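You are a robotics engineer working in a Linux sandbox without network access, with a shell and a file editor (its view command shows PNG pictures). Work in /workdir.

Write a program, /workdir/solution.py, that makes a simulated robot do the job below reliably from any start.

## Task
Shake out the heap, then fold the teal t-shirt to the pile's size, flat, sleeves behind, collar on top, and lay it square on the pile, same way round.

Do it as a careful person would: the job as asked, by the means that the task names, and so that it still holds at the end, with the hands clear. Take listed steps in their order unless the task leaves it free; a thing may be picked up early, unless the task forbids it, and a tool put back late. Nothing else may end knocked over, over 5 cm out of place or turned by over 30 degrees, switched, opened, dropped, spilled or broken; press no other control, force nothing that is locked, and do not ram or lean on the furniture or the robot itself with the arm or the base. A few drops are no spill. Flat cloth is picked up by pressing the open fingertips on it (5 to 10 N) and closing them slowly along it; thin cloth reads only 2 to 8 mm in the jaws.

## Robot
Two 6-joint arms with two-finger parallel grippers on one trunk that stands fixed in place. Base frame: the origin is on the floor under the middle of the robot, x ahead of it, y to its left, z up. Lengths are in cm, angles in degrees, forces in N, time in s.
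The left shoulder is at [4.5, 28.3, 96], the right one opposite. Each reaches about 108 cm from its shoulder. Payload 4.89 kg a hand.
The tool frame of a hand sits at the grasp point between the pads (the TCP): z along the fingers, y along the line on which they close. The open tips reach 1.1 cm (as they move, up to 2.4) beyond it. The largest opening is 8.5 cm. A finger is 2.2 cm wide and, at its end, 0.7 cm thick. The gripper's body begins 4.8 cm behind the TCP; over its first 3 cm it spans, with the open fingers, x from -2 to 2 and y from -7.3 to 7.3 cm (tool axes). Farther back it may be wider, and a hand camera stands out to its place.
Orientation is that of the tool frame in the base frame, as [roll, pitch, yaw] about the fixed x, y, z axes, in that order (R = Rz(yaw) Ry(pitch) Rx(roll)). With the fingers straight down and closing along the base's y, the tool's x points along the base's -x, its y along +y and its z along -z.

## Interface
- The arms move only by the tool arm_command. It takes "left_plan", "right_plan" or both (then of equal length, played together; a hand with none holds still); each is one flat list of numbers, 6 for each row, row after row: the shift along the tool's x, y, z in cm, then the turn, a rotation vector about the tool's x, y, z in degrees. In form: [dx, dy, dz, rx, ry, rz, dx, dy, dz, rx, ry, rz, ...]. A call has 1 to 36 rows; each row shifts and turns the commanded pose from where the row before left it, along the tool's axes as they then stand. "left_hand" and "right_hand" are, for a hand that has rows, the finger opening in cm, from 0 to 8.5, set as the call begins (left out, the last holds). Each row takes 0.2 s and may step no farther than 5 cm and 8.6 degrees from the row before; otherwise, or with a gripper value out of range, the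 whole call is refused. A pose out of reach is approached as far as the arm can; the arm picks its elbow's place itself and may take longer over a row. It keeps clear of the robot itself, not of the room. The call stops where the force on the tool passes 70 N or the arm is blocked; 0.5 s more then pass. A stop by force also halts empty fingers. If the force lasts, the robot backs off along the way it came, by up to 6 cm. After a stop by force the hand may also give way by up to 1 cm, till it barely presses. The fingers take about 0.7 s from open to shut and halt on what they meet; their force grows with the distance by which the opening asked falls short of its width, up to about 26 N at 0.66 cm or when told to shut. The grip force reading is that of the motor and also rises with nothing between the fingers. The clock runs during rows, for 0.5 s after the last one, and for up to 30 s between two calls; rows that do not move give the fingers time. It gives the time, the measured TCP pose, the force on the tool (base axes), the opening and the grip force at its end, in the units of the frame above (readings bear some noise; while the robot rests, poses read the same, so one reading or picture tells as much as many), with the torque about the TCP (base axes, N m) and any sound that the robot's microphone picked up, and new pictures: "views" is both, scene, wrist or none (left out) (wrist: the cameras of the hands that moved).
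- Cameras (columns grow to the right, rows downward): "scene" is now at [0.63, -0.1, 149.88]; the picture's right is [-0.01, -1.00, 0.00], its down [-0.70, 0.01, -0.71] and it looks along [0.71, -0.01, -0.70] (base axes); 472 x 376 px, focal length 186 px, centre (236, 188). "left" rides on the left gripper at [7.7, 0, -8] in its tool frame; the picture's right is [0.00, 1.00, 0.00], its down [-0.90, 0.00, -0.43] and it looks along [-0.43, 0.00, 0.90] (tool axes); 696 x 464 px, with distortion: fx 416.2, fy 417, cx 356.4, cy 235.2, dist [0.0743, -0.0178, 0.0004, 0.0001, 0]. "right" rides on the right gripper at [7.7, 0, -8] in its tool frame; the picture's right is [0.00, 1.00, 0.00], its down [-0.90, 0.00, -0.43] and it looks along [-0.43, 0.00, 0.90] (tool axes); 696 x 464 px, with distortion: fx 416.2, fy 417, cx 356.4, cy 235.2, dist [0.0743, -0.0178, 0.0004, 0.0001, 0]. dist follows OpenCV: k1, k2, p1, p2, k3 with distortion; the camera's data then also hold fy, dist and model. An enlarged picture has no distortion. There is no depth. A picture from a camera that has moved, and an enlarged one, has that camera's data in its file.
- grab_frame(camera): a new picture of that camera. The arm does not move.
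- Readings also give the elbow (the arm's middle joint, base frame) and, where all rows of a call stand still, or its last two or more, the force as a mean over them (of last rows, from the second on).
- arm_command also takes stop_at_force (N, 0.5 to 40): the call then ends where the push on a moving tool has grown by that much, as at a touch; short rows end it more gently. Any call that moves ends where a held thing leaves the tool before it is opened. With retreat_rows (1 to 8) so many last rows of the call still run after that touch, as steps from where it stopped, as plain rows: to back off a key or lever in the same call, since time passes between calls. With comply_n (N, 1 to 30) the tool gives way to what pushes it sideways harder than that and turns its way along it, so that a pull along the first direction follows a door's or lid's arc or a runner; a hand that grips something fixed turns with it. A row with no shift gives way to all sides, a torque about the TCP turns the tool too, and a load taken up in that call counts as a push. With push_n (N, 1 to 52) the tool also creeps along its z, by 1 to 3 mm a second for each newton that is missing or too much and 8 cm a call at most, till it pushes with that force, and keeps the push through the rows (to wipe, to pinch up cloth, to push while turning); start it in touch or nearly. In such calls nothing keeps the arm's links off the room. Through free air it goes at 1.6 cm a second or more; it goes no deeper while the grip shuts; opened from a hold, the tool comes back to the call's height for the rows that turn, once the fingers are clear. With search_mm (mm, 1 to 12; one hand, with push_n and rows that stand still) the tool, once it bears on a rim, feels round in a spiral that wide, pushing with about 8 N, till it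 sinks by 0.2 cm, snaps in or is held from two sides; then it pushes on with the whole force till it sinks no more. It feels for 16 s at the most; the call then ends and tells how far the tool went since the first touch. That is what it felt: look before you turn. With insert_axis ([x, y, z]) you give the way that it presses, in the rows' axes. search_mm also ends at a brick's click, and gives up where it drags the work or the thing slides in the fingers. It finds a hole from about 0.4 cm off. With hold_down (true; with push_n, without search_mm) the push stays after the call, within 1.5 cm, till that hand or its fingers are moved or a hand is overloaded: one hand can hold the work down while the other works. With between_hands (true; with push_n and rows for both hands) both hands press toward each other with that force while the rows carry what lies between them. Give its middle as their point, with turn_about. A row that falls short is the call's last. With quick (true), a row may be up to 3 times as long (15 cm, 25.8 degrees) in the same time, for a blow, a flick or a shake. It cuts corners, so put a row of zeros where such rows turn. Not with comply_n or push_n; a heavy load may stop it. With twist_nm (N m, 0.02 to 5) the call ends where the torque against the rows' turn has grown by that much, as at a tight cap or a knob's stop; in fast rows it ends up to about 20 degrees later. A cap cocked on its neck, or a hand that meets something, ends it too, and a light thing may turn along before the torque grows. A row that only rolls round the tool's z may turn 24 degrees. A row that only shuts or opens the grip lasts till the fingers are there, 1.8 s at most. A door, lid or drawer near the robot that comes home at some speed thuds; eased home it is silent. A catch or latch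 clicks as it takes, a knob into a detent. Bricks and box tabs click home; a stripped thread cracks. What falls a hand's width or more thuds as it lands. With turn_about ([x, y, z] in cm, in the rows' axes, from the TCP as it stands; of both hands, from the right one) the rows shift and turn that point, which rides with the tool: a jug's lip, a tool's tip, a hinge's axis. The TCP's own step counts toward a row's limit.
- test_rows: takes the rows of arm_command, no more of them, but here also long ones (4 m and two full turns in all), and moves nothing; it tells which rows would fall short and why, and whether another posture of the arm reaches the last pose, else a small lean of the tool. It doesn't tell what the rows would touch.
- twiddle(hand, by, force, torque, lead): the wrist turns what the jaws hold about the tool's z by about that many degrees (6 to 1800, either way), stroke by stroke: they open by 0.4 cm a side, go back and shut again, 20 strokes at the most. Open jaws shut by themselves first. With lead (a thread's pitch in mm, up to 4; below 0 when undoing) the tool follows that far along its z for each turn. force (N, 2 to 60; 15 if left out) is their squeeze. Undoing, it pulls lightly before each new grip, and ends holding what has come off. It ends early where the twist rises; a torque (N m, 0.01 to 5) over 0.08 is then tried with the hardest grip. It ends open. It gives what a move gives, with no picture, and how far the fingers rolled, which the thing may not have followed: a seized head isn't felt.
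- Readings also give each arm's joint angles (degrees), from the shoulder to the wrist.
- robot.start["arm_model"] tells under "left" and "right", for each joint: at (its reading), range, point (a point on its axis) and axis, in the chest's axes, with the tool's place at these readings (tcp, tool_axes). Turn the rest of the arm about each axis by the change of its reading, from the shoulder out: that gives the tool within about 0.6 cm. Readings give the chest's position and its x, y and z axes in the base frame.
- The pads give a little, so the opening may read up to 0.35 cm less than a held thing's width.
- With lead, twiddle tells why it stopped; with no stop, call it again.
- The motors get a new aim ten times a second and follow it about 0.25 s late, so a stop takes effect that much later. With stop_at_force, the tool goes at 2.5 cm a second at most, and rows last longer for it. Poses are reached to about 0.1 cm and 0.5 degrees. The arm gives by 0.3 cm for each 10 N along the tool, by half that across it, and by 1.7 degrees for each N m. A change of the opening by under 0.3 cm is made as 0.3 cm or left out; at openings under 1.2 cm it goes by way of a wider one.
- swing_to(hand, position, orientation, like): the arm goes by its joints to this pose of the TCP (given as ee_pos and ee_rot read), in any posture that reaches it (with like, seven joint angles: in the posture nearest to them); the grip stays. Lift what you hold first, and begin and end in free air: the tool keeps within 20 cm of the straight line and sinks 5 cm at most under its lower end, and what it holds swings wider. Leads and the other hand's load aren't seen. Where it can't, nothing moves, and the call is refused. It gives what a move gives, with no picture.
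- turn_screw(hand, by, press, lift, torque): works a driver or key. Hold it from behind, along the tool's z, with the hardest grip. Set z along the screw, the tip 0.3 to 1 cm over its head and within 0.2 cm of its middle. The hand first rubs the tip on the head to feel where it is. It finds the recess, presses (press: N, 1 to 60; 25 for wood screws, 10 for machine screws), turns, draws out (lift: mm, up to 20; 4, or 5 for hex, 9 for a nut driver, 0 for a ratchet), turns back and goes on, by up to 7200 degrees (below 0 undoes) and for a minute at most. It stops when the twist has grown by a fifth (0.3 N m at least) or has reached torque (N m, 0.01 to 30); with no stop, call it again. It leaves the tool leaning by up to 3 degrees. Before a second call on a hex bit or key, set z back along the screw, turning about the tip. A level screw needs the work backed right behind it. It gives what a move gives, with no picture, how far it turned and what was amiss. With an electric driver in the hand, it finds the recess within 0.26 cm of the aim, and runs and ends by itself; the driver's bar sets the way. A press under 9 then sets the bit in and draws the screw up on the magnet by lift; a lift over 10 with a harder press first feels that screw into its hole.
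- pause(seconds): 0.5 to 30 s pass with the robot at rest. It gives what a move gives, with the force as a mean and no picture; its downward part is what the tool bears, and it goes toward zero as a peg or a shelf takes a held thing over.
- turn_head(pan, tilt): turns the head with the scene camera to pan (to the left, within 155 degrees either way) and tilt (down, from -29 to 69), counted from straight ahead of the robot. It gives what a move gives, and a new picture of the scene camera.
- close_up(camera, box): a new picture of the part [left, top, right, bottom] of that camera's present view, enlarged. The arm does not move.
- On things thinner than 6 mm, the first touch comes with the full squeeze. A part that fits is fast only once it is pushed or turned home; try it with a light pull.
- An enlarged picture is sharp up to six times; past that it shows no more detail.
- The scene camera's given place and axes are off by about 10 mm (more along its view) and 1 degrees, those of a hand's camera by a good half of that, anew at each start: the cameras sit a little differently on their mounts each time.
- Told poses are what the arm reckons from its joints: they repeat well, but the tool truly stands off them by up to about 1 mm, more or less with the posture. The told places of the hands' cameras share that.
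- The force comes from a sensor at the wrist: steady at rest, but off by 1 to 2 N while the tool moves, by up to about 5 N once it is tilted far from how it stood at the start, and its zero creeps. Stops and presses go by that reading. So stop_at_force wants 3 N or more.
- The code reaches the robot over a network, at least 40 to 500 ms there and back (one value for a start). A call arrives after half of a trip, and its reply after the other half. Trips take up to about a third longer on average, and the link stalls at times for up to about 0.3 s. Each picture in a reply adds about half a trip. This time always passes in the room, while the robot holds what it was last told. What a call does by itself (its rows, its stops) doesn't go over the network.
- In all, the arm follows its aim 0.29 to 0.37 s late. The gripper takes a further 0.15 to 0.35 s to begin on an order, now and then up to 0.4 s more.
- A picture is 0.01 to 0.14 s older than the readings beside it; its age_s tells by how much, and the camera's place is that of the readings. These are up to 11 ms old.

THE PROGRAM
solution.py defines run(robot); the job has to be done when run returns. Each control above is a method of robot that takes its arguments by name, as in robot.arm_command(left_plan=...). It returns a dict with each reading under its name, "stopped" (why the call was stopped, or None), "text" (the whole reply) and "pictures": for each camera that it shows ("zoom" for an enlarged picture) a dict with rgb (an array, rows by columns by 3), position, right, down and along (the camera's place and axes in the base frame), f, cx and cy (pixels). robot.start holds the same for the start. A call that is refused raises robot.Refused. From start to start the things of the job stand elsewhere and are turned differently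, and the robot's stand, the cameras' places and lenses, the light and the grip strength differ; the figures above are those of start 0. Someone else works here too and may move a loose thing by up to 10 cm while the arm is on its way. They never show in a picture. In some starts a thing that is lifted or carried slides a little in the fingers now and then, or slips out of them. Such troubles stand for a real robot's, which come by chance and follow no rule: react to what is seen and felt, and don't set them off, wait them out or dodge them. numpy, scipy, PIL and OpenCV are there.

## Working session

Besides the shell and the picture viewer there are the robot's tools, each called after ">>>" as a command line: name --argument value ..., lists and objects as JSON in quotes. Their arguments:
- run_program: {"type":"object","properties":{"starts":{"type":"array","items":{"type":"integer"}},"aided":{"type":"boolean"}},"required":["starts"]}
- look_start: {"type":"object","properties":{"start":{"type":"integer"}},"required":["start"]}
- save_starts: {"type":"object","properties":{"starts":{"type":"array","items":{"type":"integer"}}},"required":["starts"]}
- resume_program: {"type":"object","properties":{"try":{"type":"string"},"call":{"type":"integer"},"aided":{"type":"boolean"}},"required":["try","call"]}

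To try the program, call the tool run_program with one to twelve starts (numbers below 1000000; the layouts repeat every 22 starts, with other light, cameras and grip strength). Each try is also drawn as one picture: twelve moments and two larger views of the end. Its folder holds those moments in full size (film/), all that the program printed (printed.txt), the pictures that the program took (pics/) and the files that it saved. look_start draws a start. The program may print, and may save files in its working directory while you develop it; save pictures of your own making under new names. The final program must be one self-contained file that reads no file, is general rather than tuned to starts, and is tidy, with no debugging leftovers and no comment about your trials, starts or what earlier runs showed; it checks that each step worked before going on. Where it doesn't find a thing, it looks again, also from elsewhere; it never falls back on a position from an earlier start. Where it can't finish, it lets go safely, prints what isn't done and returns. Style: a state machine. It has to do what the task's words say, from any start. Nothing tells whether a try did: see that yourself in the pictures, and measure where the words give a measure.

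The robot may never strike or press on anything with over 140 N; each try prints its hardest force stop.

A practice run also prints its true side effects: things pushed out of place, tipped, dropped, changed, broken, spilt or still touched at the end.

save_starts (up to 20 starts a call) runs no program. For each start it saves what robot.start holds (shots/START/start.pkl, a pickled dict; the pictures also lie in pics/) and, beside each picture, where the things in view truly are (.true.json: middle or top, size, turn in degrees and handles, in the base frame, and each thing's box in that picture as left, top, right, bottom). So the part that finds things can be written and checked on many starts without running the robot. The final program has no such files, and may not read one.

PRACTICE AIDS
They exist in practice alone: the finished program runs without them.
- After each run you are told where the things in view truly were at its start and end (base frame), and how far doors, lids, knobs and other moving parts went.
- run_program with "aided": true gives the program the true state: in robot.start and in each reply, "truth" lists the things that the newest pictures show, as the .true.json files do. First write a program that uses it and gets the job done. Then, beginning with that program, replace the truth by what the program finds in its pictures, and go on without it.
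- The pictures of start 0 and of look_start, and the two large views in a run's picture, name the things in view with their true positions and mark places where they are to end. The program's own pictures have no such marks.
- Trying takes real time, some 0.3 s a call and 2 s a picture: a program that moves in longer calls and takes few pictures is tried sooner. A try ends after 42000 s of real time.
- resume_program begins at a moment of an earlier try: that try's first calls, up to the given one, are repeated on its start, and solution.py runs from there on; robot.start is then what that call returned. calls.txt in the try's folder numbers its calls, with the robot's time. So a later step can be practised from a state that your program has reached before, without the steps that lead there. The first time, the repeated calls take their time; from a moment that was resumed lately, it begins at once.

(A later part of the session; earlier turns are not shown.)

View /workdir/pics/m.png

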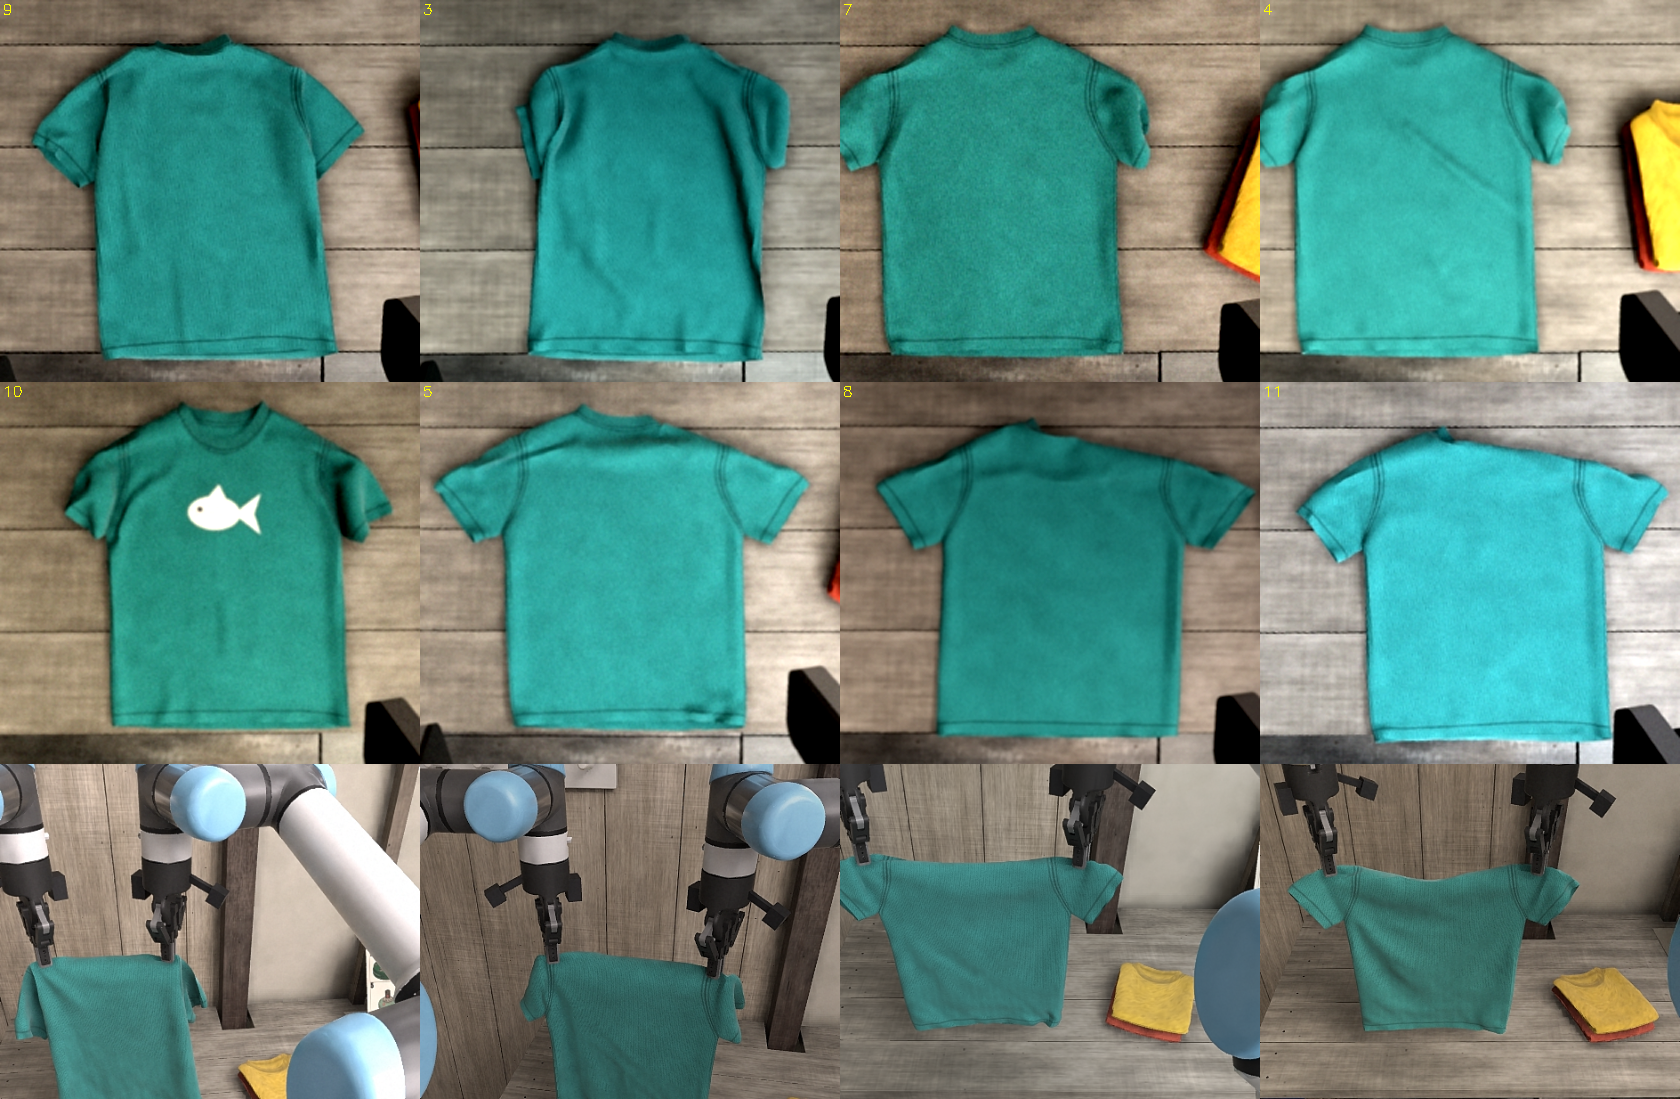

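```bash
cd /workdir; cat dev/main.py
```

```text
"""Shake out a heaped t-shirt, fold it to the size of a pile and lay it on the pile.

Lengths are in cm and angles in degrees, in the base frame. A hand's pose is
[x, y, z, yaw, lean_x, lean_y]: the place of its shut fingertips, its turn about the
vertical, and how far the fingers point away from straight down.
"""
import itertools

import cv2
import numpy as np
from scipy.ndimage import gaussian_filter1d, map_coordinates, maximum_filter1d
from scipy.optimize import least_squares
from scipy.spatial.transform import Rotation

HANDS = ("left", "right")
SIDE = {"left": 1, "right": -1}
OTHER = {"left": "right", "right": "left"}

# The arm's build: first axis, offsets of the wrist, and upper arm plus forearm.
ARM_ROOT = {"left": np.array([6.0, 42.0, 96.0]), "right": np.array([6.0, -42.0, 96.0])}
WRIST_ASIDE, WRIST_LINK, TOOL_LENGTH, ARM_LENGTH = 13.35, 10.0, 24.2, 81.6
TIP = 2.4

BITE = 3.0          # opening with which cloth is pinched
INSET = 2.0         # a pinch's distance from the cloth's edge
PRESS = 7           # N on the fingertips while they close
TAPER = 1.4         # the creases close in toward the hem, so that it stays hidden
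SHOULDER_GRIP = 13.5
TILT = 0
NEAR_TILT = 15
FIRST = (120, "right")

# Half the outline of a small t-shirt from neck to hem: (toward the collar, sideways).
PATTERN = np.array([(-1.4, 0), (-1.1, 3), (0, 5.2), (-1.6, 6.8), (-4.3, 13.3), (-11, 24.8),
                    (-19.2, 19.4), (-18.4, 15.6), (-42, 15), (-42, 0)])
CUFF_TOP, CUFF_LOW, ARMPIT, HEM_CORNER = PATTERN[5:9]


class Trouble(Exception):
    """A step did not work."""


# ---------------------------------------------------------------- geometry

def unit(v):
    return np.asarray(v, float) / (np.linalg.norm(v) + 1e-9)


def heading(v):
    return float(np.degrees(np.arctan2(v[1], v[0])))


def direction(angle):
    return np.array([np.cos(np.radians(angle)), np.sin(np.radians(angle))])


def wrap(angle):
    return (angle + 180) % 360 - 180


class Frame:
    """A place and a heading on the table; its first axis points to a garment's collar."""

    def __init__(self, origin, angle):
        self.origin, self.angle = np.asarray(origin, float), wrap(angle)
        self.ahead, self.aside = direction(angle), direction(angle + 90)

    def world(self, points):
        return self.origin + np.asarray(points) @ [self.ahead, self.aside]

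    def local(self, points):
        return (np.asarray(points) - self.origin) @ np.transpose([self.ahead, self.aside])


def pose(xy, z, yaw=0.0, lean=(0, 0)):
    return np.array([xy[0], xy[1], z, yaw, lean[0], lean[1]], float)


def raised(q, dz):
    return q + [0, 0, dz, 0, 0, 0]


def tool_frame(q):
    """The TCP and the tool's axes at a pose."""
    c, s = direction(q[3])
    lean = Rotation.from_rotvec([q[5], -q[4], 0], degrees=True).as_matrix()
    axes = lean @ [[-c, -s, 0], [-s, c, 0], [0, 0, -1]]
    return q[:3] - TIP * axes[:, 2], axes


def arm_heading(hand, point):
    d = point[:2] - ARM_ROOT[hand][:2]
    return heading(d) + SIDE[hand] * np.degrees(np.arcsin(WRIST_ASIDE / np.linalg.norm(d)))


def spare_reach(hand, q):
    tcp, axes = tool_frame(q)
    wrist = tcp - TOOL_LENGTH * axes[:, 2]
    out = direction(arm_heading(hand, wrist))
    joint = wrist - WRIST_LINK * unit(np.cross(axes[:, 2], [-out[1], out[0], 0])) - ARM_ROOT[hand]
    return ARM_LENGTH - np.hypot(joint[:2] @ out, joint[2])


def within_reach(hand, q):
    """The pose, leant outward as far as the arm needs to get there."""
    q = q.copy()
    for _ in range(75):
        if spare_reach(hand, q) > 0.6:
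            return q
        q[4:] += direction(arm_heading(hand, q))
    raise Trouble(f"the {hand} hand cannot reach {q[:3].round()}")


def pinch_pose(hand, xy, z, closing, other=None):
    """A pose with both fingertips level that closes about along the heading `closing`.

    Where the other hand works close by, at `other`, camera and wrist keep away from it.
    """
    arm, options = arm_heading(hand, xy), []
    crowded = other is not None and np.linalg.norm(other - xy) < 20
    for off, half_turn in itertools.product(range(-80, 91, 10), (-90, 90)):
        twist = wrap(closing + off + half_turn - arm)
        ahead = direction(arm + twist)
        for lean in sorted(range(-38, 25, 2), key=abs) if abs(twist) < 140 else ():
            q = pose(xy, z, arm + twist, ahead * lean)
            if crowded and (lean < 0 or q[4:] @ unit(other - xy) < 9):
                continue
            if spare_reach(hand, q) > 0.8:
                options.append((abs(off) + 1.5 * abs(lean) + 0.02 * abs(twist), q))
                break
    if not options:
        raise Trouble(f"the {hand} hand cannot pinch at {xy.round()}")
    return min(options, key=lambda option: option[0])[1]


# ---------------------------------------------------------------- arms

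class Arms:
    """Moves the hands through poses and keeps their latest readings."""

    def __init__(self, robot):
        self.robot, self.last = robot, dict(robot.start)
        self.yaw = dict.fromkeys(HANDS, 0.0)

    def call(self, name, **arguments):
        try:
            reply = getattr(self.robot, name)(**arguments)
        except self.robot.Refused as refusal:
            raise Trouble(f"{name} was refused: {refusal}") from refusal
        self.last.update(reply)
        return reply

    def tool(self, hand):
        axes = Rotation.from_euler("xyz", self.last[hand + "_ee_rot"], degrees=True).as_matrix()
        return np.array(self.last[hand + "_ee_pos"], float), axes

    def at(self, hand):
        tcp, axes = self.tool(hand)
        fingers = axes[:, 2]
        lean = unit(fingers[:2]) * np.degrees(np.arccos(np.clip(-fingers[2], -1, 1)))
        upright = Rotation.from_rotvec([-lean[1], lean[0], 0], degrees=True).apply(axes[:, 0])
        self.yaw[hand] += wrap(heading(-upright) - self.yaw[hand])
        return np.array([*(tcp + TIP * fingers), self.yaw[hand], *lean])

    def holds(self, hand):
        return 0.06 < self.last[hand + "_width"] < 2.5

    def play(self, paths, opening=None, **options):
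        """Runs one row for each pose of the paths, and checks that the hands got there."""
        length = len(next(iter(paths.values())))
        for first in range(0, length, 36):
            arguments = dict(options)
            for hand, path in paths.items():
                frames = [self.tool(hand)] + [tool_frame(q) for q in path[first:first + 36]]
                rows = [[*(a.T @ (q - p)), *Rotation.from_matrix(a.T @ b).as_rotvec(degrees=True)]
                        for (p, a), (q, b) in zip(frames, frames[1:])]
                arguments[hand + "_plan"] = np.round(rows, 4).ravel().tolist()
                if opening is not None:
                    arguments[hand + "_hand"] = opening
            stopped = self.call("arm_command", **arguments).get("stopped")
            miss = 0
            for hand, path in paths.items():
                gaps = [np.linalg.norm(self.tool(hand)[0] - tool_frame(q)[0])
                        + np.linalg.norm(self.tool(hand)[1] - tool_frame(q)[1])
                        for q in path[first:first + 36]]
                self.yaw[hand] = path[first + int(np.argmin(gaps))][3]
                miss = max(miss, gaps[-1])
            if stopped or miss > 2:
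                raise Trouble(stopped or "a hand fell short of its aim")

    def move(self, ways, step=4.6, quick=False, rest=0, opening=None):
        """Takes each hand through its list of poses, the hands keeping pace with each other."""
        step, turn = (2 * step, 23) if quick else (step, 8.2)
        paths = {hand: [self.at(hand)] for hand in ways}
        ways = {hand: paths[hand] + list(way) for hand, way in ways.items()}
        for leg in range(1, len(next(iter(ways.values())))):
            count = 1
            while True:
                part = {hand: [within_reach(hand, q) for q in
                               np.linspace(way[leg - 1], way[leg], count + 1)[1:]]
                        for hand, way in ways.items()}
                worst = 0
                for hand in ways:
                    frames = [tool_frame(q) for q in paths[hand][-1:] + part[hand]]
                    for (p, a), (q, b) in zip(frames, frames[1:]):
                        angle = np.degrees(Rotation.from_matrix(a.T @ b).magnitude())
                        worst = max(worst, np.linalg.norm(q - p) / step, angle / turn)
                if worst <= 1 or count > 100:
                    break
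                count = max(count + 1, int(count * worst))
            for hand in ways:
                paths[hand] += part[hand] + part[hand][-1:] * quick
        self.play({hand: path[1:] + path[-1:] * rest for hand, path in paths.items()},
                  opening, quick=quick)

    def stay(self, hands, rows=1, opening=None, **options):
        for hand in hands:
            options[hand + "_plan"] = [0] * 6 * rows
            if opening is not None:
                options[hand + "_hand"] = opening
        self.call("arm_command", **options)

    def check_hold(self, hands):
        for hand in hands:
            if not self.holds(hand):
                raise Trouble(f"the {hand} hand does not hold the cloth")

    def carry(self, ways, **options):
        self.move(ways, **options)
        self.check_hold(ways)

    def pinch(self, poses, thickness=0.3, hover=16):
        """Comes down on the cloth from above, presses on it and closes the fingers."""
        self.move({hand: [raised(q, hover)] for hand, q in poses.items()}, quick=True, opening=BITE)
        self.move({hand: [raised(q, thickness + 3), raised(q, thickness + 0.5)] for hand, q in poses.items()})
        self.stay(poses, 2, push_n=PRESS)
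        self.stay(poses, 1, opening=0, push_n=PRESS)
        self.check_hold(poses)

    def shake(self, hands, depth):
        self.play({hand: [raised(self.at(hand), dz) for dz in (-depth, -depth, 0, 0) * 2]
                   for hand in hands}, quick=True)
        self.check_hold(hands)

    def release(self, hands):
        self.stay(hands, opening=BITE + 0.5)
        self.move({hand: [self.at(hand) - np.r_[back * self.tool(hand)[1][:, 2], 0, 0, 0] for back in (4, 12)]
                   for hand in hands})


# ---------------------------------------------------------------- cameras

def camera_axes(view):
    return np.array([view["right"], view["down"], view["along"]])


def lens(view):
    matrix = [[view["f"], 0, view["cx"]], [0, view.get("fy", view["f"]), view["cy"]], [0, 0, 1]]
    distortion = view.get("dist")
    return np.array(matrix, float), np.zeros(5) if distortion is None else np.array(distortion, float)


def sight_lines(view, pixels):
    """Directions through these pixels, in the camera's axes."""
    flat = cv2.undistortPoints(np.asarray(pixels, float).reshape(-1, 1, 2) + 0.5, *lens(view))
    return np.c_[flat[:, 0], np.ones(len(flat))]


def remounted(view, mount):
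    """The view with its camera turned by mount[:3] and shifted by mount[3:] in its own axes."""
    right, down, along = Rotation.from_rotvec(mount[:3], degrees=True).as_matrix() @ camera_axes(view)
    position = view["position"] + mount[3:] @ camera_axes(view)
    return dict(view, right=right, down=down, along=along, position=position)


def calibrate(views):
    """Finds how the hand cameras sit on their mounts, from spots that several views share.

    Takes (hand, view) pairs; returns each hand's correction and the spots' places.
    """
    sift, spots = cv2.SIFT_create(2500, contrastThreshold=0.01), []
    for _, view in views:
        grey = cv2.GaussianBlur(cv2.cvtColor(view["rgb"], cv2.COLOR_RGB2GRAY), (0, 0), 0.8)
        keys, looks = sift.detectAndCompute(cv2.createCLAHE(2, (6, 6)).apply(grey), None)
        spots.append((sight_lines(view, [key.pt for key in keys]), looks))

    def meet(mounts, i, j, a, b):
        """How far two bundles of sight lines miss each other (px), where, and how far away."""
        one, two = (remounted(views[k][1], mounts.reshape(2, 6)[HANDS.index(views[k][0])])
                    for k in (i, j))
        a, b, base = a @ camera_axes(one), b @ camera_axes(two), two["position"] - one["position"]
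        normal = np.cross(a, b)
        size = np.linalg.norm(normal, axis=1) + 1e-9
        depth = (np.cross(base, b) * normal).sum(1) / size ** 2
        miss = normal @ base / size / np.maximum(depth, 20) * one["f"]
        return miss, one["position"] + a * depth[:, None], depth

    mounts, pairs = np.zeros(12), []
    for i, j in itertools.combinations(range(len(views)), 2):
        matches = [m for m, n in cv2.BFMatcher().knnMatch(spots[i][1], spots[j][1], k=2)
                   if m.distance < 0.75 * n.distance]
        a = spots[i][0][[m.queryIdx for m in matches]]
        b = spots[j][0][[m.trainIdx for m in matches]]
        miss, _, depth = meet(mounts, i, j, a, b)
        good = (abs(miss) < 25) & (depth > 20) & (depth < 200)
        pairs.append((i, j, a[good], b[good]))
    for scale in (5, 1.5, 0.6):
        mounts = least_squares(lambda m: np.concatenate([meet(m, *p)[0] for p in pairs] + [m / 2]),
                               mounts, loss="cauchy", f_scale=scale).x
    places = [place[abs(miss) < 1] for miss, place, _ in (meet(mounts, *p) for p in pairs)]
    return dict(zip(HANDS, mounts.reshape(2, 6))), np.vstack(places)


class Plan:
    """A picture redrawn as seen from straight above, true to scale at the height z."""

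    SCALE, SIZE = 5, np.array([84, 112])

    def __init__(self, view, z):
        self.corner = np.array([88, view["position"][1]]) + self.SIZE / 2
        xy = self.place(np.moveaxis(np.indices(self.SIZE * self.SCALE), 0, -1))
        seen = (np.dstack([xy, np.full(xy.shape[:2], z)]) - view["position"]) @ camera_axes(view).T
        x, y = np.moveaxis(seen[..., :2] / np.maximum(seen[..., 2:], 1), -1, 0)
        matrix, (k1, k2, p1, p2, k3) = lens(view)
        r = np.minimum(x * x + y * y, 2)
        gain = 1 + k1 * r + k2 * r ** 2 + k3 * r ** 3
        u = matrix[0, 2] + matrix[0, 0] * (x * gain + 2 * p1 * x * y + p2 * (r + 2 * x * x))
        v = matrix[1, 2] + matrix[1, 1] * (y * gain + 2 * p2 * x * y + p1 * (r + 2 * y * y))
        self.rgb = cv2.remap(view["rgb"], np.float32(u - 0.5), np.float32(v - 0.5), cv2.INTER_LINEAR)

    def place(self, cells):
        return self.corner - (np.asarray(cells) + 0.5) / self.SCALE

    def cell(self, points):
        return (self.corner - points) * self.SCALE - 0.5


def teal(rgb):
    r, g, b = np.moveaxis(cv2.GaussianBlur(rgb, (0, 0), 0.8).astype(np.float32), -1, 0)
    return (g - r > 0.22 * g + 3) & (b - r > 0.12 * g) & (b < 1.15 * g) & (b > 0.62 * g)


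def blobs(mask):
    """The outlines of a mask's patches, the largest first."""
    clean = cv2.morphologyEx(mask.astype(np.uint8), cv2.MORPH_OPEN, np.ones((3, 3), np.uint8))
    found = cv2.findContours(clean, cv2.RETR_EXTERNAL, cv2.CHAIN_APPROX_NONE)[0]
    return sorted(found, key=cv2.contourArea, reverse=True)
< truncated lines 349-519 >
...-30), (76, -48), (80, -12)):
            self.arms.move({"right": [self.overhead("right", spot, 128)]}, quick=True, opening=8.5)
            far = self.picture("right")
            rough = find_pile(far, self.table + 3)
            if not rough:
                continue
            self.arms.move({"right": [self.overhead("right", rough.middle, self.table + 34)]},
                           quick=True, rest=1)
            near = self.picture("right")
            close = find_pile(near, self.table + 3)
            if not close:
                continue
            eyes = [view["position"] for view in (far, near)]
            rates = [np.r_[s.middle - eye[:2], 2 * np.sqrt(s.area)] / (eye[2] - self.table - 3)
                     for s, eye in zip((rough, close), eyes)]
            gap = np.r_[rough.middle - close.middle, 2 * (np.sqrt(rough.area) - np.sqrt(close.area))]
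            change = rates[0] - rates[1]
            edge = self.table + np.clip(3 + gap @ change / (change @ change), 1, 12)
            self.pile, *self.pile_size = (find_pile(near, edge) or close).box()
            self.pile_top = edge + 0.8
            return
        raise Trouble("the pile is not in sight")

    def free_middle(self, half_width):
        """The y nearest the robot's middle at which something this wide lies clear of the pile."""
        corners = self.pile.world(np.multiply(self.pile_size, [[0.5, 0.5], [-0.5, 0.5], [0.5, -0.5], [-0.5, -0.5]]))
        return float(np.clip(corners[:, 1].max() + half_width + 2, 3, 16))

    # -- states

    def survey(self):
        """Calibrates the hand cameras, and finds the table's top, its front edge and the pile."""
        views = []
        for left, right in ((pose((66, 22), 116), pose((66, -26), 116)),
                            (pose((78, 26), 116, -90), pose((78, -30), 116, 90))):
            self.arms.move({"left": [left], "right": [right]}, quick=True, rest=1, opening=8.5)
            views += [(hand, self.picture(hand)) for hand in HANDS]
        self.go_overhead()
        views += [(hand, self.picture(hand)) for hand in HANDS]
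        mounts, spots = calibrate(views)
        heights = spots[spots[:, 2] > 40, 2]
        if len(heights) < 60:
            raise Trouble("the table is not in sight")
        level = max(heights, key=lambda z: (abs(heights - z) < 0.4).sum())
        on_top = spots[abs(spots[:, 2] - level) < 0.6]
        self.mounts, self.table = mounts, float(np.median(on_top[:, 2]))
        self.front = float(np.percentile(on_top[:, 0], 1)) - 1.8
        self.see_pile()
        return self.look

    def look(self):
        """Sees how the shirt lies and picks the step that brings it nearer to lying face down."""
        shape = self.see_shirt()
        face_up = shape.shows_print()
        self.corner = None
        if shape.area > 750:
            misfit, self.frame = shape.fit(WHOLE)
            if misfit < 0.6 and not face_up and abs(self.frame.angle) < 25:
                return self.fold_first_side
            if self.last_lay != "hem":
                misfit, self.frame = shape.fit(HEM)
                if misfit < 0.6 and shape.area > 1000 and self.frame.aside[1] * (1 - 2 * face_up) > 0.5:
                    return self.lay_by_hem
            (misfit, self.frame), side = min(((shape.fit(YOKE[s]), s) for s in (1, -1)),
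                                             key=lambda fit: fit[0][0])
            if misfit < 0.45:
                if self.frame.aside[1] * (1 - 2 * face_up) > 0.5 and self.last_lay is None:
                    return self.lay_by_shoulders
                self.corner = (self.frame.world(CUFF_TOP * [1, side]),
                               "left" if side * (1 - 2 * face_up) > 0 else "right")
        return self.shake_out

    def first_corner(self):
        """The corner to lift a shirt by, the way it points, and the hand for it."""
        corners = self.shape.corners()
        if self.corner:
            place, hand = self.corner
            return *min(corners, key=lambda c: np.linalg.norm(c[0] - place)), hand
        if self.shape.area < 400:
            return *max(corners, key=lambda c: c[0] @ direction(FIRST[0])), FIRST[1]
        point, out = max(corners, key=lambda c: c[0][0])
        return point, out, "left" if point[1] > 0 else "right"

    def shake_out(self):
        """Hangs the shirt by a corner, takes its lowest one too, shakes it and lays it down."""
        arms, table = self.arms, self.table
        point, out, first = self.first_corner()
        second, side = OTHER[first], SIDE[first]
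        self.last_lay = None
        grip = pinch_pose(first, point - 1.7 * out, table, heading(out) + 90)
        self.park(second)
        arms.pinch({first: grip})
        top = pose((81, 3), table + 57, grip[3])
        arms.carry({first: [raised(grip, 15), top]})
        arms.shake([first], 12)

        length = self.hanging_length(top)
        touch = pose(top, min(top[2], table + length), grip[3])
        aside = pose((self.front + 4, 35 if side > 0 else -21), touch[2] - 19 - 4 * (side > 0), grip[3])
        watch = pose((self.front + 4, 3 - 8 * side), table + 30)
        arms.move({first: [touch, aside], second: [arms.at(second), watch]}, step=3.5, opening=None)
        arms.check_hold([first])
        tail = find_shirt(self.picture(second), table + 0.4)
        if not tail:
            raise Trouble("the shirt's lower end is not in sight")
        point, out = max(tail.corners(), key=lambda c: c[0] @ (touch - aside)[:2])
        arms.pinch({second: pinch_pose(second, point - 1.7 * out, table, heading(out) + 90)})

        yaws = {hand: arms.at(hand)[3] for hand in HANDS}
        middle = self.free_middle(20)

        def pair(x, span, height):
            return {h: pose((x, middle + SIDE[h] * span / 2), table + height, yaws[h]) for h in HANDS}

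        span = length - 8
        arms.carry({first: [arms.at(first), pair(78, span, 42)[first]],
                    second: [raised(arms.at(second), 14), pair(78, span, 42)[second]]})
        while span < 56 and arms.last["right_ft_force"][1] - arms.last["left_ft_force"][1] < 3:
            span += 2.5
            arms.carry({hand: [q] for hand, q in pair(78, span, 42).items()})
        arms.shake(HANDS, 8)
        way = [pair(self.front + dx, span - 1, dz) for dx, dz in ((36, 32), (11, 7), (2, 1.5))]
        arms.carry({hand: [step[hand] for step in way] for hand in HANDS}, step=3.5)
        arms.release(HANDS)
        return self.look

    def hanging_length(self, top):
        """How far the shirt hangs below the fingertips, as the head camera sees it."""
        view = self.arms.call("grab_frame", camera="scene")["pictures"]["scene"]
        found = blobs(teal(view["rgb"]))
        if not found:
            raise Trouble("the hanging shirt is not in sight")
        lines = sight_lines(view, found[0][:, 0]) @ camera_axes(view)
        lowest = (lines[:, 2] / lines[:, 0]).min() * (top[0] - view["position"][0]) + view["position"][2]
        return float(np.clip(top[2] - lowest, 36, 54))

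    def spread(self, spots, outs, length, start, end):
        """Lifts the shirt at two spots of its edge, shakes it and draws it from x=start to x=end."""
        arms, table = self.arms, self.table
        points = [self.shape.inside(self.frame.world(p), out) for p, out in zip(spots, outs)]
        order = np.argsort([-p[1] for p in points])
        grips = {hand: pinch_pose(hand, points[i], table, heading(outs[i]), points[1 - i])
                 for hand, i in zip(HANDS, order)}
        line = (grips["left"] - grips["right"])[:2]
        span, turn, middle = np.linalg.norm(line) + 0.3, 90 - heading(line), self.free_middle(25)
        arms.pinch(grips)

        def pair(x, height):
            return {h: pose((x, middle + SIDE[h] * span / 2), table + height, grips[h][3] + turn)
                    for h in HANDS}

        high = pair(74, length + 9)
        arms.carry({hand: [raised(grips[hand], 12), high[hand]] for hand in HANDS})
        arms.shake(HANDS, 8)
        ahead = np.sign(end - start)
        way = [pair(start, length + 2), pair(start + 7 * ahead, length - 2),
               pair(end - 9 * ahead, 6), pair(end, 1.3)]
        arms.carry({hand: [step[hand] for step in way] for hand in HANDS}, step=3.5)
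        arms.release(HANDS)
        return self.look

    def lay_by_shoulders(self):
        """Draws the shirt away from the robot by its shoulders, which leaves it face down."""
        self.last_lay = "shoulders"
        drop = np.interp(SHOULDER_GRIP, PATTERN[:6, 1], PATTERN[:6, 0])
        spots = [(drop, s * SHOULDER_GRIP) for s in (1, -1)]
        outs = [direction(self.frame.angle + s * 25) for s in (1, -1)]
        length = drop - HEM_CORNER[0] - INSET - BITE / 2
        return self.spread(spots, outs, length, self.front - 4, self.front + 2.5 + length)

    def lay_by_hem(self):
        """Draws the shirt toward the robot by its hem, which leaves it face down."""
        self.last_lay = "hem"
        spots = [(HEM_CORNER + [0, -2.2]) * [1, s] for s in (1, -1)]
        length = -HEM_CORNER[0] - INSET - BITE / 2
        return self.spread(spots, [-self.frame.ahead] * 2, length, self.front + length + 1, self.front + 2.5)

    def fold(self, grips, crease, out, give, thickness, leans):
        """Pinches a flap and turns it over a crease; `out` points from the crease to the flap."""
        self.arms.pinch(grips, thickness, hover=7)
        ways = {}
        for hand, grip in grips.items():
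            travel = 2 * (grip[:2] - crease) @ out - give
            ways[hand] = [pose(grip[:2] - out * travel * (1 - np.cos(t)) / 2,
                               self.table + thickness + (1.2 + thickness) * t / np.pi + 0.32 * travel * np.sin(t),
                               grip[3], grip[4:] + leans[hand] * min(1, t / 2))
                          for t in np.linspace(0, np.pi, 9)[1:]]
        self.arms.carry(ways, step=2.5)
        self.arms.release(HANDS)

    def crease(self, side):
        """The two ends of a side's crease, in the shirt's frame."""
        half = self.pile_size[1] / 2 + 0.2
        return np.array([(0, side * half), (HEM_CORNER[0], side * (half - TAPER))])

    def fold_side(self, side):
        """Turns one side over onto the back, by its sleeve and its corner of the hem."""
        frame = self.frame
        top, bottom = frame.world(self.crease(side))
        out = direction(heading(top - bottom) + 90 * side)
        sleeve = direction(frame.angle + side * 122)
        cuff = self.shape.inside(frame.world((0.6 * CUFF_TOP + 0.4 * CUFF_LOW) * [1, side]), sleeve)
        hem = self.shape.inside(frame.world((HEM_CORNER + [0, -3]) * [1, side]), -frame.ahead)
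        hem = self.shape.inside(hem + 0.5 * frame.ahead, out)
        far, near = HANDS[::side]
        grips = {far: pinch_pose(far, cuff, self.table, heading(out)),
                 near: pinch_pose(near, hem, self.table, heading(out))}
        self.fold(grips, top, out, 3.2, 0.3, {far: TILT * out, near: 18 * frame.ahead + NEAR_TILT * out})
        self.park(near)

    def fold_first_side(self):
        self.fold_side(-1)
        misfit, self.frame = self.see_shirt(0.6).fit(FLANK[1])
        outermost = -self.frame.local(self.shape.rim)[:, 1].min()
        if misfit > 0.9 or abs(outermost - self.pile_size[1] / 2) > 2:
            raise Trouble("the first side did not fold as it should")
        return self.fold_second_side

    def fold_second_side(self):
        self.fold_side(1)
        self.frame, length, width = self.see_shirt(0.8).box(self.frame.angle)
        if length < 37 or abs(width - self.pile_size[1]) > 2.5:
            raise Trouble("the second side did not fold as it should")
        return self.fold_hem_up

    def fold_hem_up(self):
        """Turns the lower half of the strip over onto the upper half."""
        frame, rim = self.frame, self.frame.local(self.shape.rim)
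        lower = rim[rim[:, 0] < rim[:, 0].min() + 5]
        edges = lower[:, 1].max() - 2.2, lower[:, 1].min() + 2.2
        points = [self.shape.inside(frame.world((rim[:, 0].min(), y)), -frame.ahead) for y in edges]
        grips = {hand: pinch_pose(hand, points[i], self.table, frame.angle, points[1 - i])
                 for i, hand in enumerate(HANDS)}
        self.fold(grips, frame.world((rim[:, 0].max() - self.pile_size[0] - 0.3, 0)), -frame.ahead, 3.6, 0.8,
                  dict.fromkeys(HANDS, np.zeros(2)))
        self.frame, *size = self.see_shirt(1.2).box(frame.angle)
        if abs(np.subtract(size, self.pile_size)).max() > 2.5:
            raise Trouble("the folded shirt has not the pile's size")
        return self.lay_on_pile

    def lay_on_pile(self):
        """Lifts the packet by its folded end, turns its front up and draws it onto the pile."""
        arms, frame = self.arms, self.frame
        self.see_pile()
        rim = frame.local(self.shape.rim)
        length = np.ptp(rim[:, 0])
        point = frame.world((rim[:, 0].min() + INSET + 0.6, 0))
        grip = pinch_pose("right", point, self.table, frame.angle)
        self.park("left")
        arms.pinch({"right": grip}, 2.0)
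        hang = length - INSET - 0.6 - BITE / 2
        turn = wrap(self.pile.angle - frame.angle)
        yaw = min(grip[3] + turn + np.array([-180, 180]), key=abs)
        lean = Frame((0, 0), yaw - grip[3]).world(grip[4:])
        end = length / 2 - hang

        def over(back, height):
            return pose(self.pile.world((end + back, 0)), self.pile_top + height, yaw, lean)

        lifted = pose(point + 8 * frame.ahead, self.pile_top + hang + 5, grip[3], grip[4:])
        arms.carry({"right": [raised(grip, 5), lifted, over(hang + 4, hang + 5)]}, step=3, rest=2)
        arms.carry({"right": [over(hang + 4, hang), over(hang - 2, hang - 2), over(5, 4), over(0, 1.5)]}, step=2)
        arms.release(["right"])
        return self.inspect

    def inspect(self):
        self.arms.move({"right": [self.overhead("right", self.pile.origin, self.table + 38)]},
                       quick=True, rest=1, opening=8.5)
        self.shape = find_shirt(self.picture("right"), self.pile_top + 1)
        self.frame, *size = self.shape.box(self.pile.angle)
        return None

    def let_go(self):
        """Sets down what the hands hold, and lifts them clear."""
        arms = self.arms
        holding = [hand for hand in HANDS if arms.holds(hand)]
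        if holding and max(arms.at(hand)[2] for hand in holding) > self.table + 14:
            arms.move({h: [pose((78, 8 + 8 * SIDE[h]), self.table + 14, arms.at(h)[3])] if h in holding
                       else [pose((54, 36 * SIDE[h]), self.table + 32, arms.at(h)[3])] for h in HANDS})
        arms.release(HANDS)


def run(robot):
    job = Job(robot)
    state = job.survey
    for _ in range(40):
        try:
            state = state()
        except Trouble as trouble:
            print(trouble)
            job.let_go()
            state = job.look
        if state is None:
            return
```

```bash
cd /workdir; cat dev/hooks.py dev/key.py dev/v1.py dev/mk.sh dev/plans.py; ls runs; nproc; free -g
```

```text
# ================= development hooks
import time, json, traceback
_log=open('log.txt','a')
def log(*a): print(*a,file=_log,flush=True)
np.set_printoptions(precision=1,suppress=True,linewidth=200)
def _truth(last,word='teal'):
    for t in last.get('truth',[]) or []:
        if word in t['name']: return t
_call=Arms.call
_N=[0]
def _logged(self,name,**k):
    t=time.time(); o=_call(self,name,**k); _N[0]+=1
    if name=='arm_command':
        y=dict(self.yaw)
        log(f"[{_N[0]}] t={o.get('t')} real={time.time()-t:.0f}",*[f"{h[0]}:{self.at(h)} w{o.get(h+'_width')} f{o.get(h+'_ft_force')}" for h in HANDS if h+'_plan' in k],o.get('stopped') or '')
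        self.yaw=y
        if 'short' in o['text']: log('   TEXT',[l[:300] for l in o['text'].split('\n') if 'short' in l])
    else:
        t=_truth(o) or {}
        log(f"[{_N[0]}] {name} {k}",{a:t.get(a) for a in ('own_corners','neck','lies_open','top_z')} if t else '')
    return o
Arms.call=_logged
_K=[0]
def snap(job,tag,part=None):
    S=job.shape; im=S.plan.rgb.copy(); _K[0]+=1
    if part is not None and job.frame is not None:
        for q in S.plan.cell(job.frame.world(RIM[part])): im[int(np.clip(q[0],0,419)),int(np.clip(q[1],0,559))]=255
    cv2.imwrite(f'plan_{_K[0]:02d}_{tag}.png',im[...,::-1])
_see=Job.see_shirt
def _see2(self,*a):
    S=_see(self,*a); snap(self,_STATE[0]); log('SEE area',round(S.area),'print',S.shows_print()); return S
Job.see_shirt=_see2
_fit=Shape.fit
def _fit2(self,part):
    m,f=_fit(self,part); log('FIT',part.sum(),round(m,2),f.origin,round(f.angle,1)); return m,f
Shape.fit=_fit2
_STATE=['']
def _wrap(name):
    f=getattr(Job,name)
    def g(self):
        _STATE[0]=name; log('=====',name)
        try: return f(self)
        except Trouble as e: log('TROUBLE',e); raise
        except Exception: log(traceback.format_exc()); raise
        finally:
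            if self.pile and name in('survey','lay_on_pile'): log('PILE',self.table,self.front,self.pile.origin,round(self.pile.angle,1),np.array(self.pile_size),round(self.pile_top,2),_truth(self.arms.last,'folded'))
            if self.shape and self.frame and name.startswith(('fold','insp')):
                L=self.frame.local(self.shape.rim); log('BOX',self.frame.origin,round(self.frame.angle,1),L.min(0),L.max(0))
    g.__name__=name; setattr(Job,name,g)
for _n in 'survey look shake_out lay_by_shoulders lay_by_hem fold_first_side fold_second_side fold_hem_up lay_on_pile inspect let_go'.split(): _wrap(_n)
def _after(name,what):
    f=getattr(Arms,name)
    def g(self,*a,**k):
        if what=='before': _pics(self,a[0],True)
        f(self,*a,**k)
        if what=='after': _pics(self,a[0],False)
    setattr(Arms,name,g)
def _pics(self,hands,wrist):
    self.call('close_up',camera='scene',box=[150,70,338,220])
    if wrist and _STATE[0]!='shake_out':
        for h in hands: self.call('grab_frame',camera=h)
_after('shake','after'); _after('release','before')
KEYS={0: [63.66, 22.33, 105.69], 1: [57.68, 24.68, 99.18], 2: [62.23, 30.8, 105.65], 3: [54.23, 26.68, 98.43], 4: [53.2, 17.65, 104.32], 5: [65.78, 31.34, 101.13], 6: [60.64, 26.03, 97.63], 7: [55.36, 25.25, 106.44], 8: [53.38, 26.0, 106.21], 9: [54.41, 26.44, 101.57], 10: [66.27, 26.12, 96.76], 11: [59.17, 19.92, 97.16], 12: [68.57, 24.43, 101.38], 13: [55.23, 28.31, 96.82], 14: [62.23, 25.45, 102.33], 15: [64.93, 24.44, 101.96], 16: [57.97, 21.69, 104.97], 17: [69.46, 36.32, 103.41], 18: [69.26, 30.24, 101.23], 19: [57.84, 23.4, 106.48], 20: [59.11, 30.58, 104.19], 21: [65.16, 34.12, 104.51]}
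def which(robot):
    p=np.array(robot.start['left_ee_pos']); return min(KEYS,key=lambda k:np.linalg.norm(p-KEYS[k]))
def run(robot):
    global SHOULDER_GRIP,TILT,NEAR_TILT,FIRST
    k=which(robot); i=[0,1,2,3,4,5,6,7,8,9,10,11].index(k)
    SHOULDER_GRIP=(11,14.5,18)[i%3]; FIRST=((120,'right'),(-70,'left'))[i%2]; TILT,NEAR_TILT=((0,10),(15,30))[i//6]
    log('VARIANT',SHOULDER_GRIP,FIRST,TILT,NEAR_TILT)
    job=Job(robot); state=job.survey
    while state and (job.arms.last['t']<190 or state.__name__.startswith(('fold','lay_on','insp','look')) and job.arms.last['t']<270):
        try: state=state()
        except Trouble as e:
            try: job.let_go()
            except Trouble: return
            state=job.look
    snap(job,'end')
#!/bin/bash
cd /workdir; cat dev/main.py dev/hooks.py dev/key.py "$@" > solution.py; python3 -m py_compile solution.py; date
import sys,glob,cv2,numpy as np,os
cols=int(sys.argv[1]); sc=float(sys.argv[2]); pat=sys.argv[3]; T=[]
for r in sys.argv[4:]:
    row=[]
    for f in sorted(glob.glob(r+'/plan_*.png')):
        n=os.path.basename(f)
        if not any(p in n for p in pat.split(',')) or n.startswith('plan_01'): continue
        im=cv2.imread(f)[100:385,110:450]; im=cv2.resize(im,None,fx=sc,fy=sc,interpolation=cv2.INTER_AREA)
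        cv2.putText(im,r.split('start')[-1]+' '+n[5:-4],(2,12),0,.42,(0,255,255),1); row.append(im)
    T+=row
while len(T)%cols: T.append(T[0]*0)
cv2.imwrite('pics/m.png',np.vstack([np.hstack(T[i:i+cols]) for i in range(0,len(T),cols)]))
002_start1
004_start0
005_start0
005_start2
005_start3
006_start0
006_start1
006_start2
006_start3
006_start4
006_start5
007_start0
007_start1
007_start2
007_start3
007_start4
007_start5
007_start6
007_start7
008_start0
008_start1
008_start10
008_start13
008_start2
008_start3
008_start4
008_start5
008_start7
008_start8
009_start0
009_start1
009_start20
009_start21
009_start3
009_start4
009_start7
009_start8
010_start21
010_start3
010_start9
011_start3
012_start21
012_start3
012_start9
013_start0
013_start1
013_start10
013_start11
013_start2
013_start3
013_start4
013_start5
013_start6
013_start7
013_start8
013_start9
2
               total        used        free      shared  buff/cache   available
Mem:               3           0           3           0           0           3
Swap:              0           0           0
```

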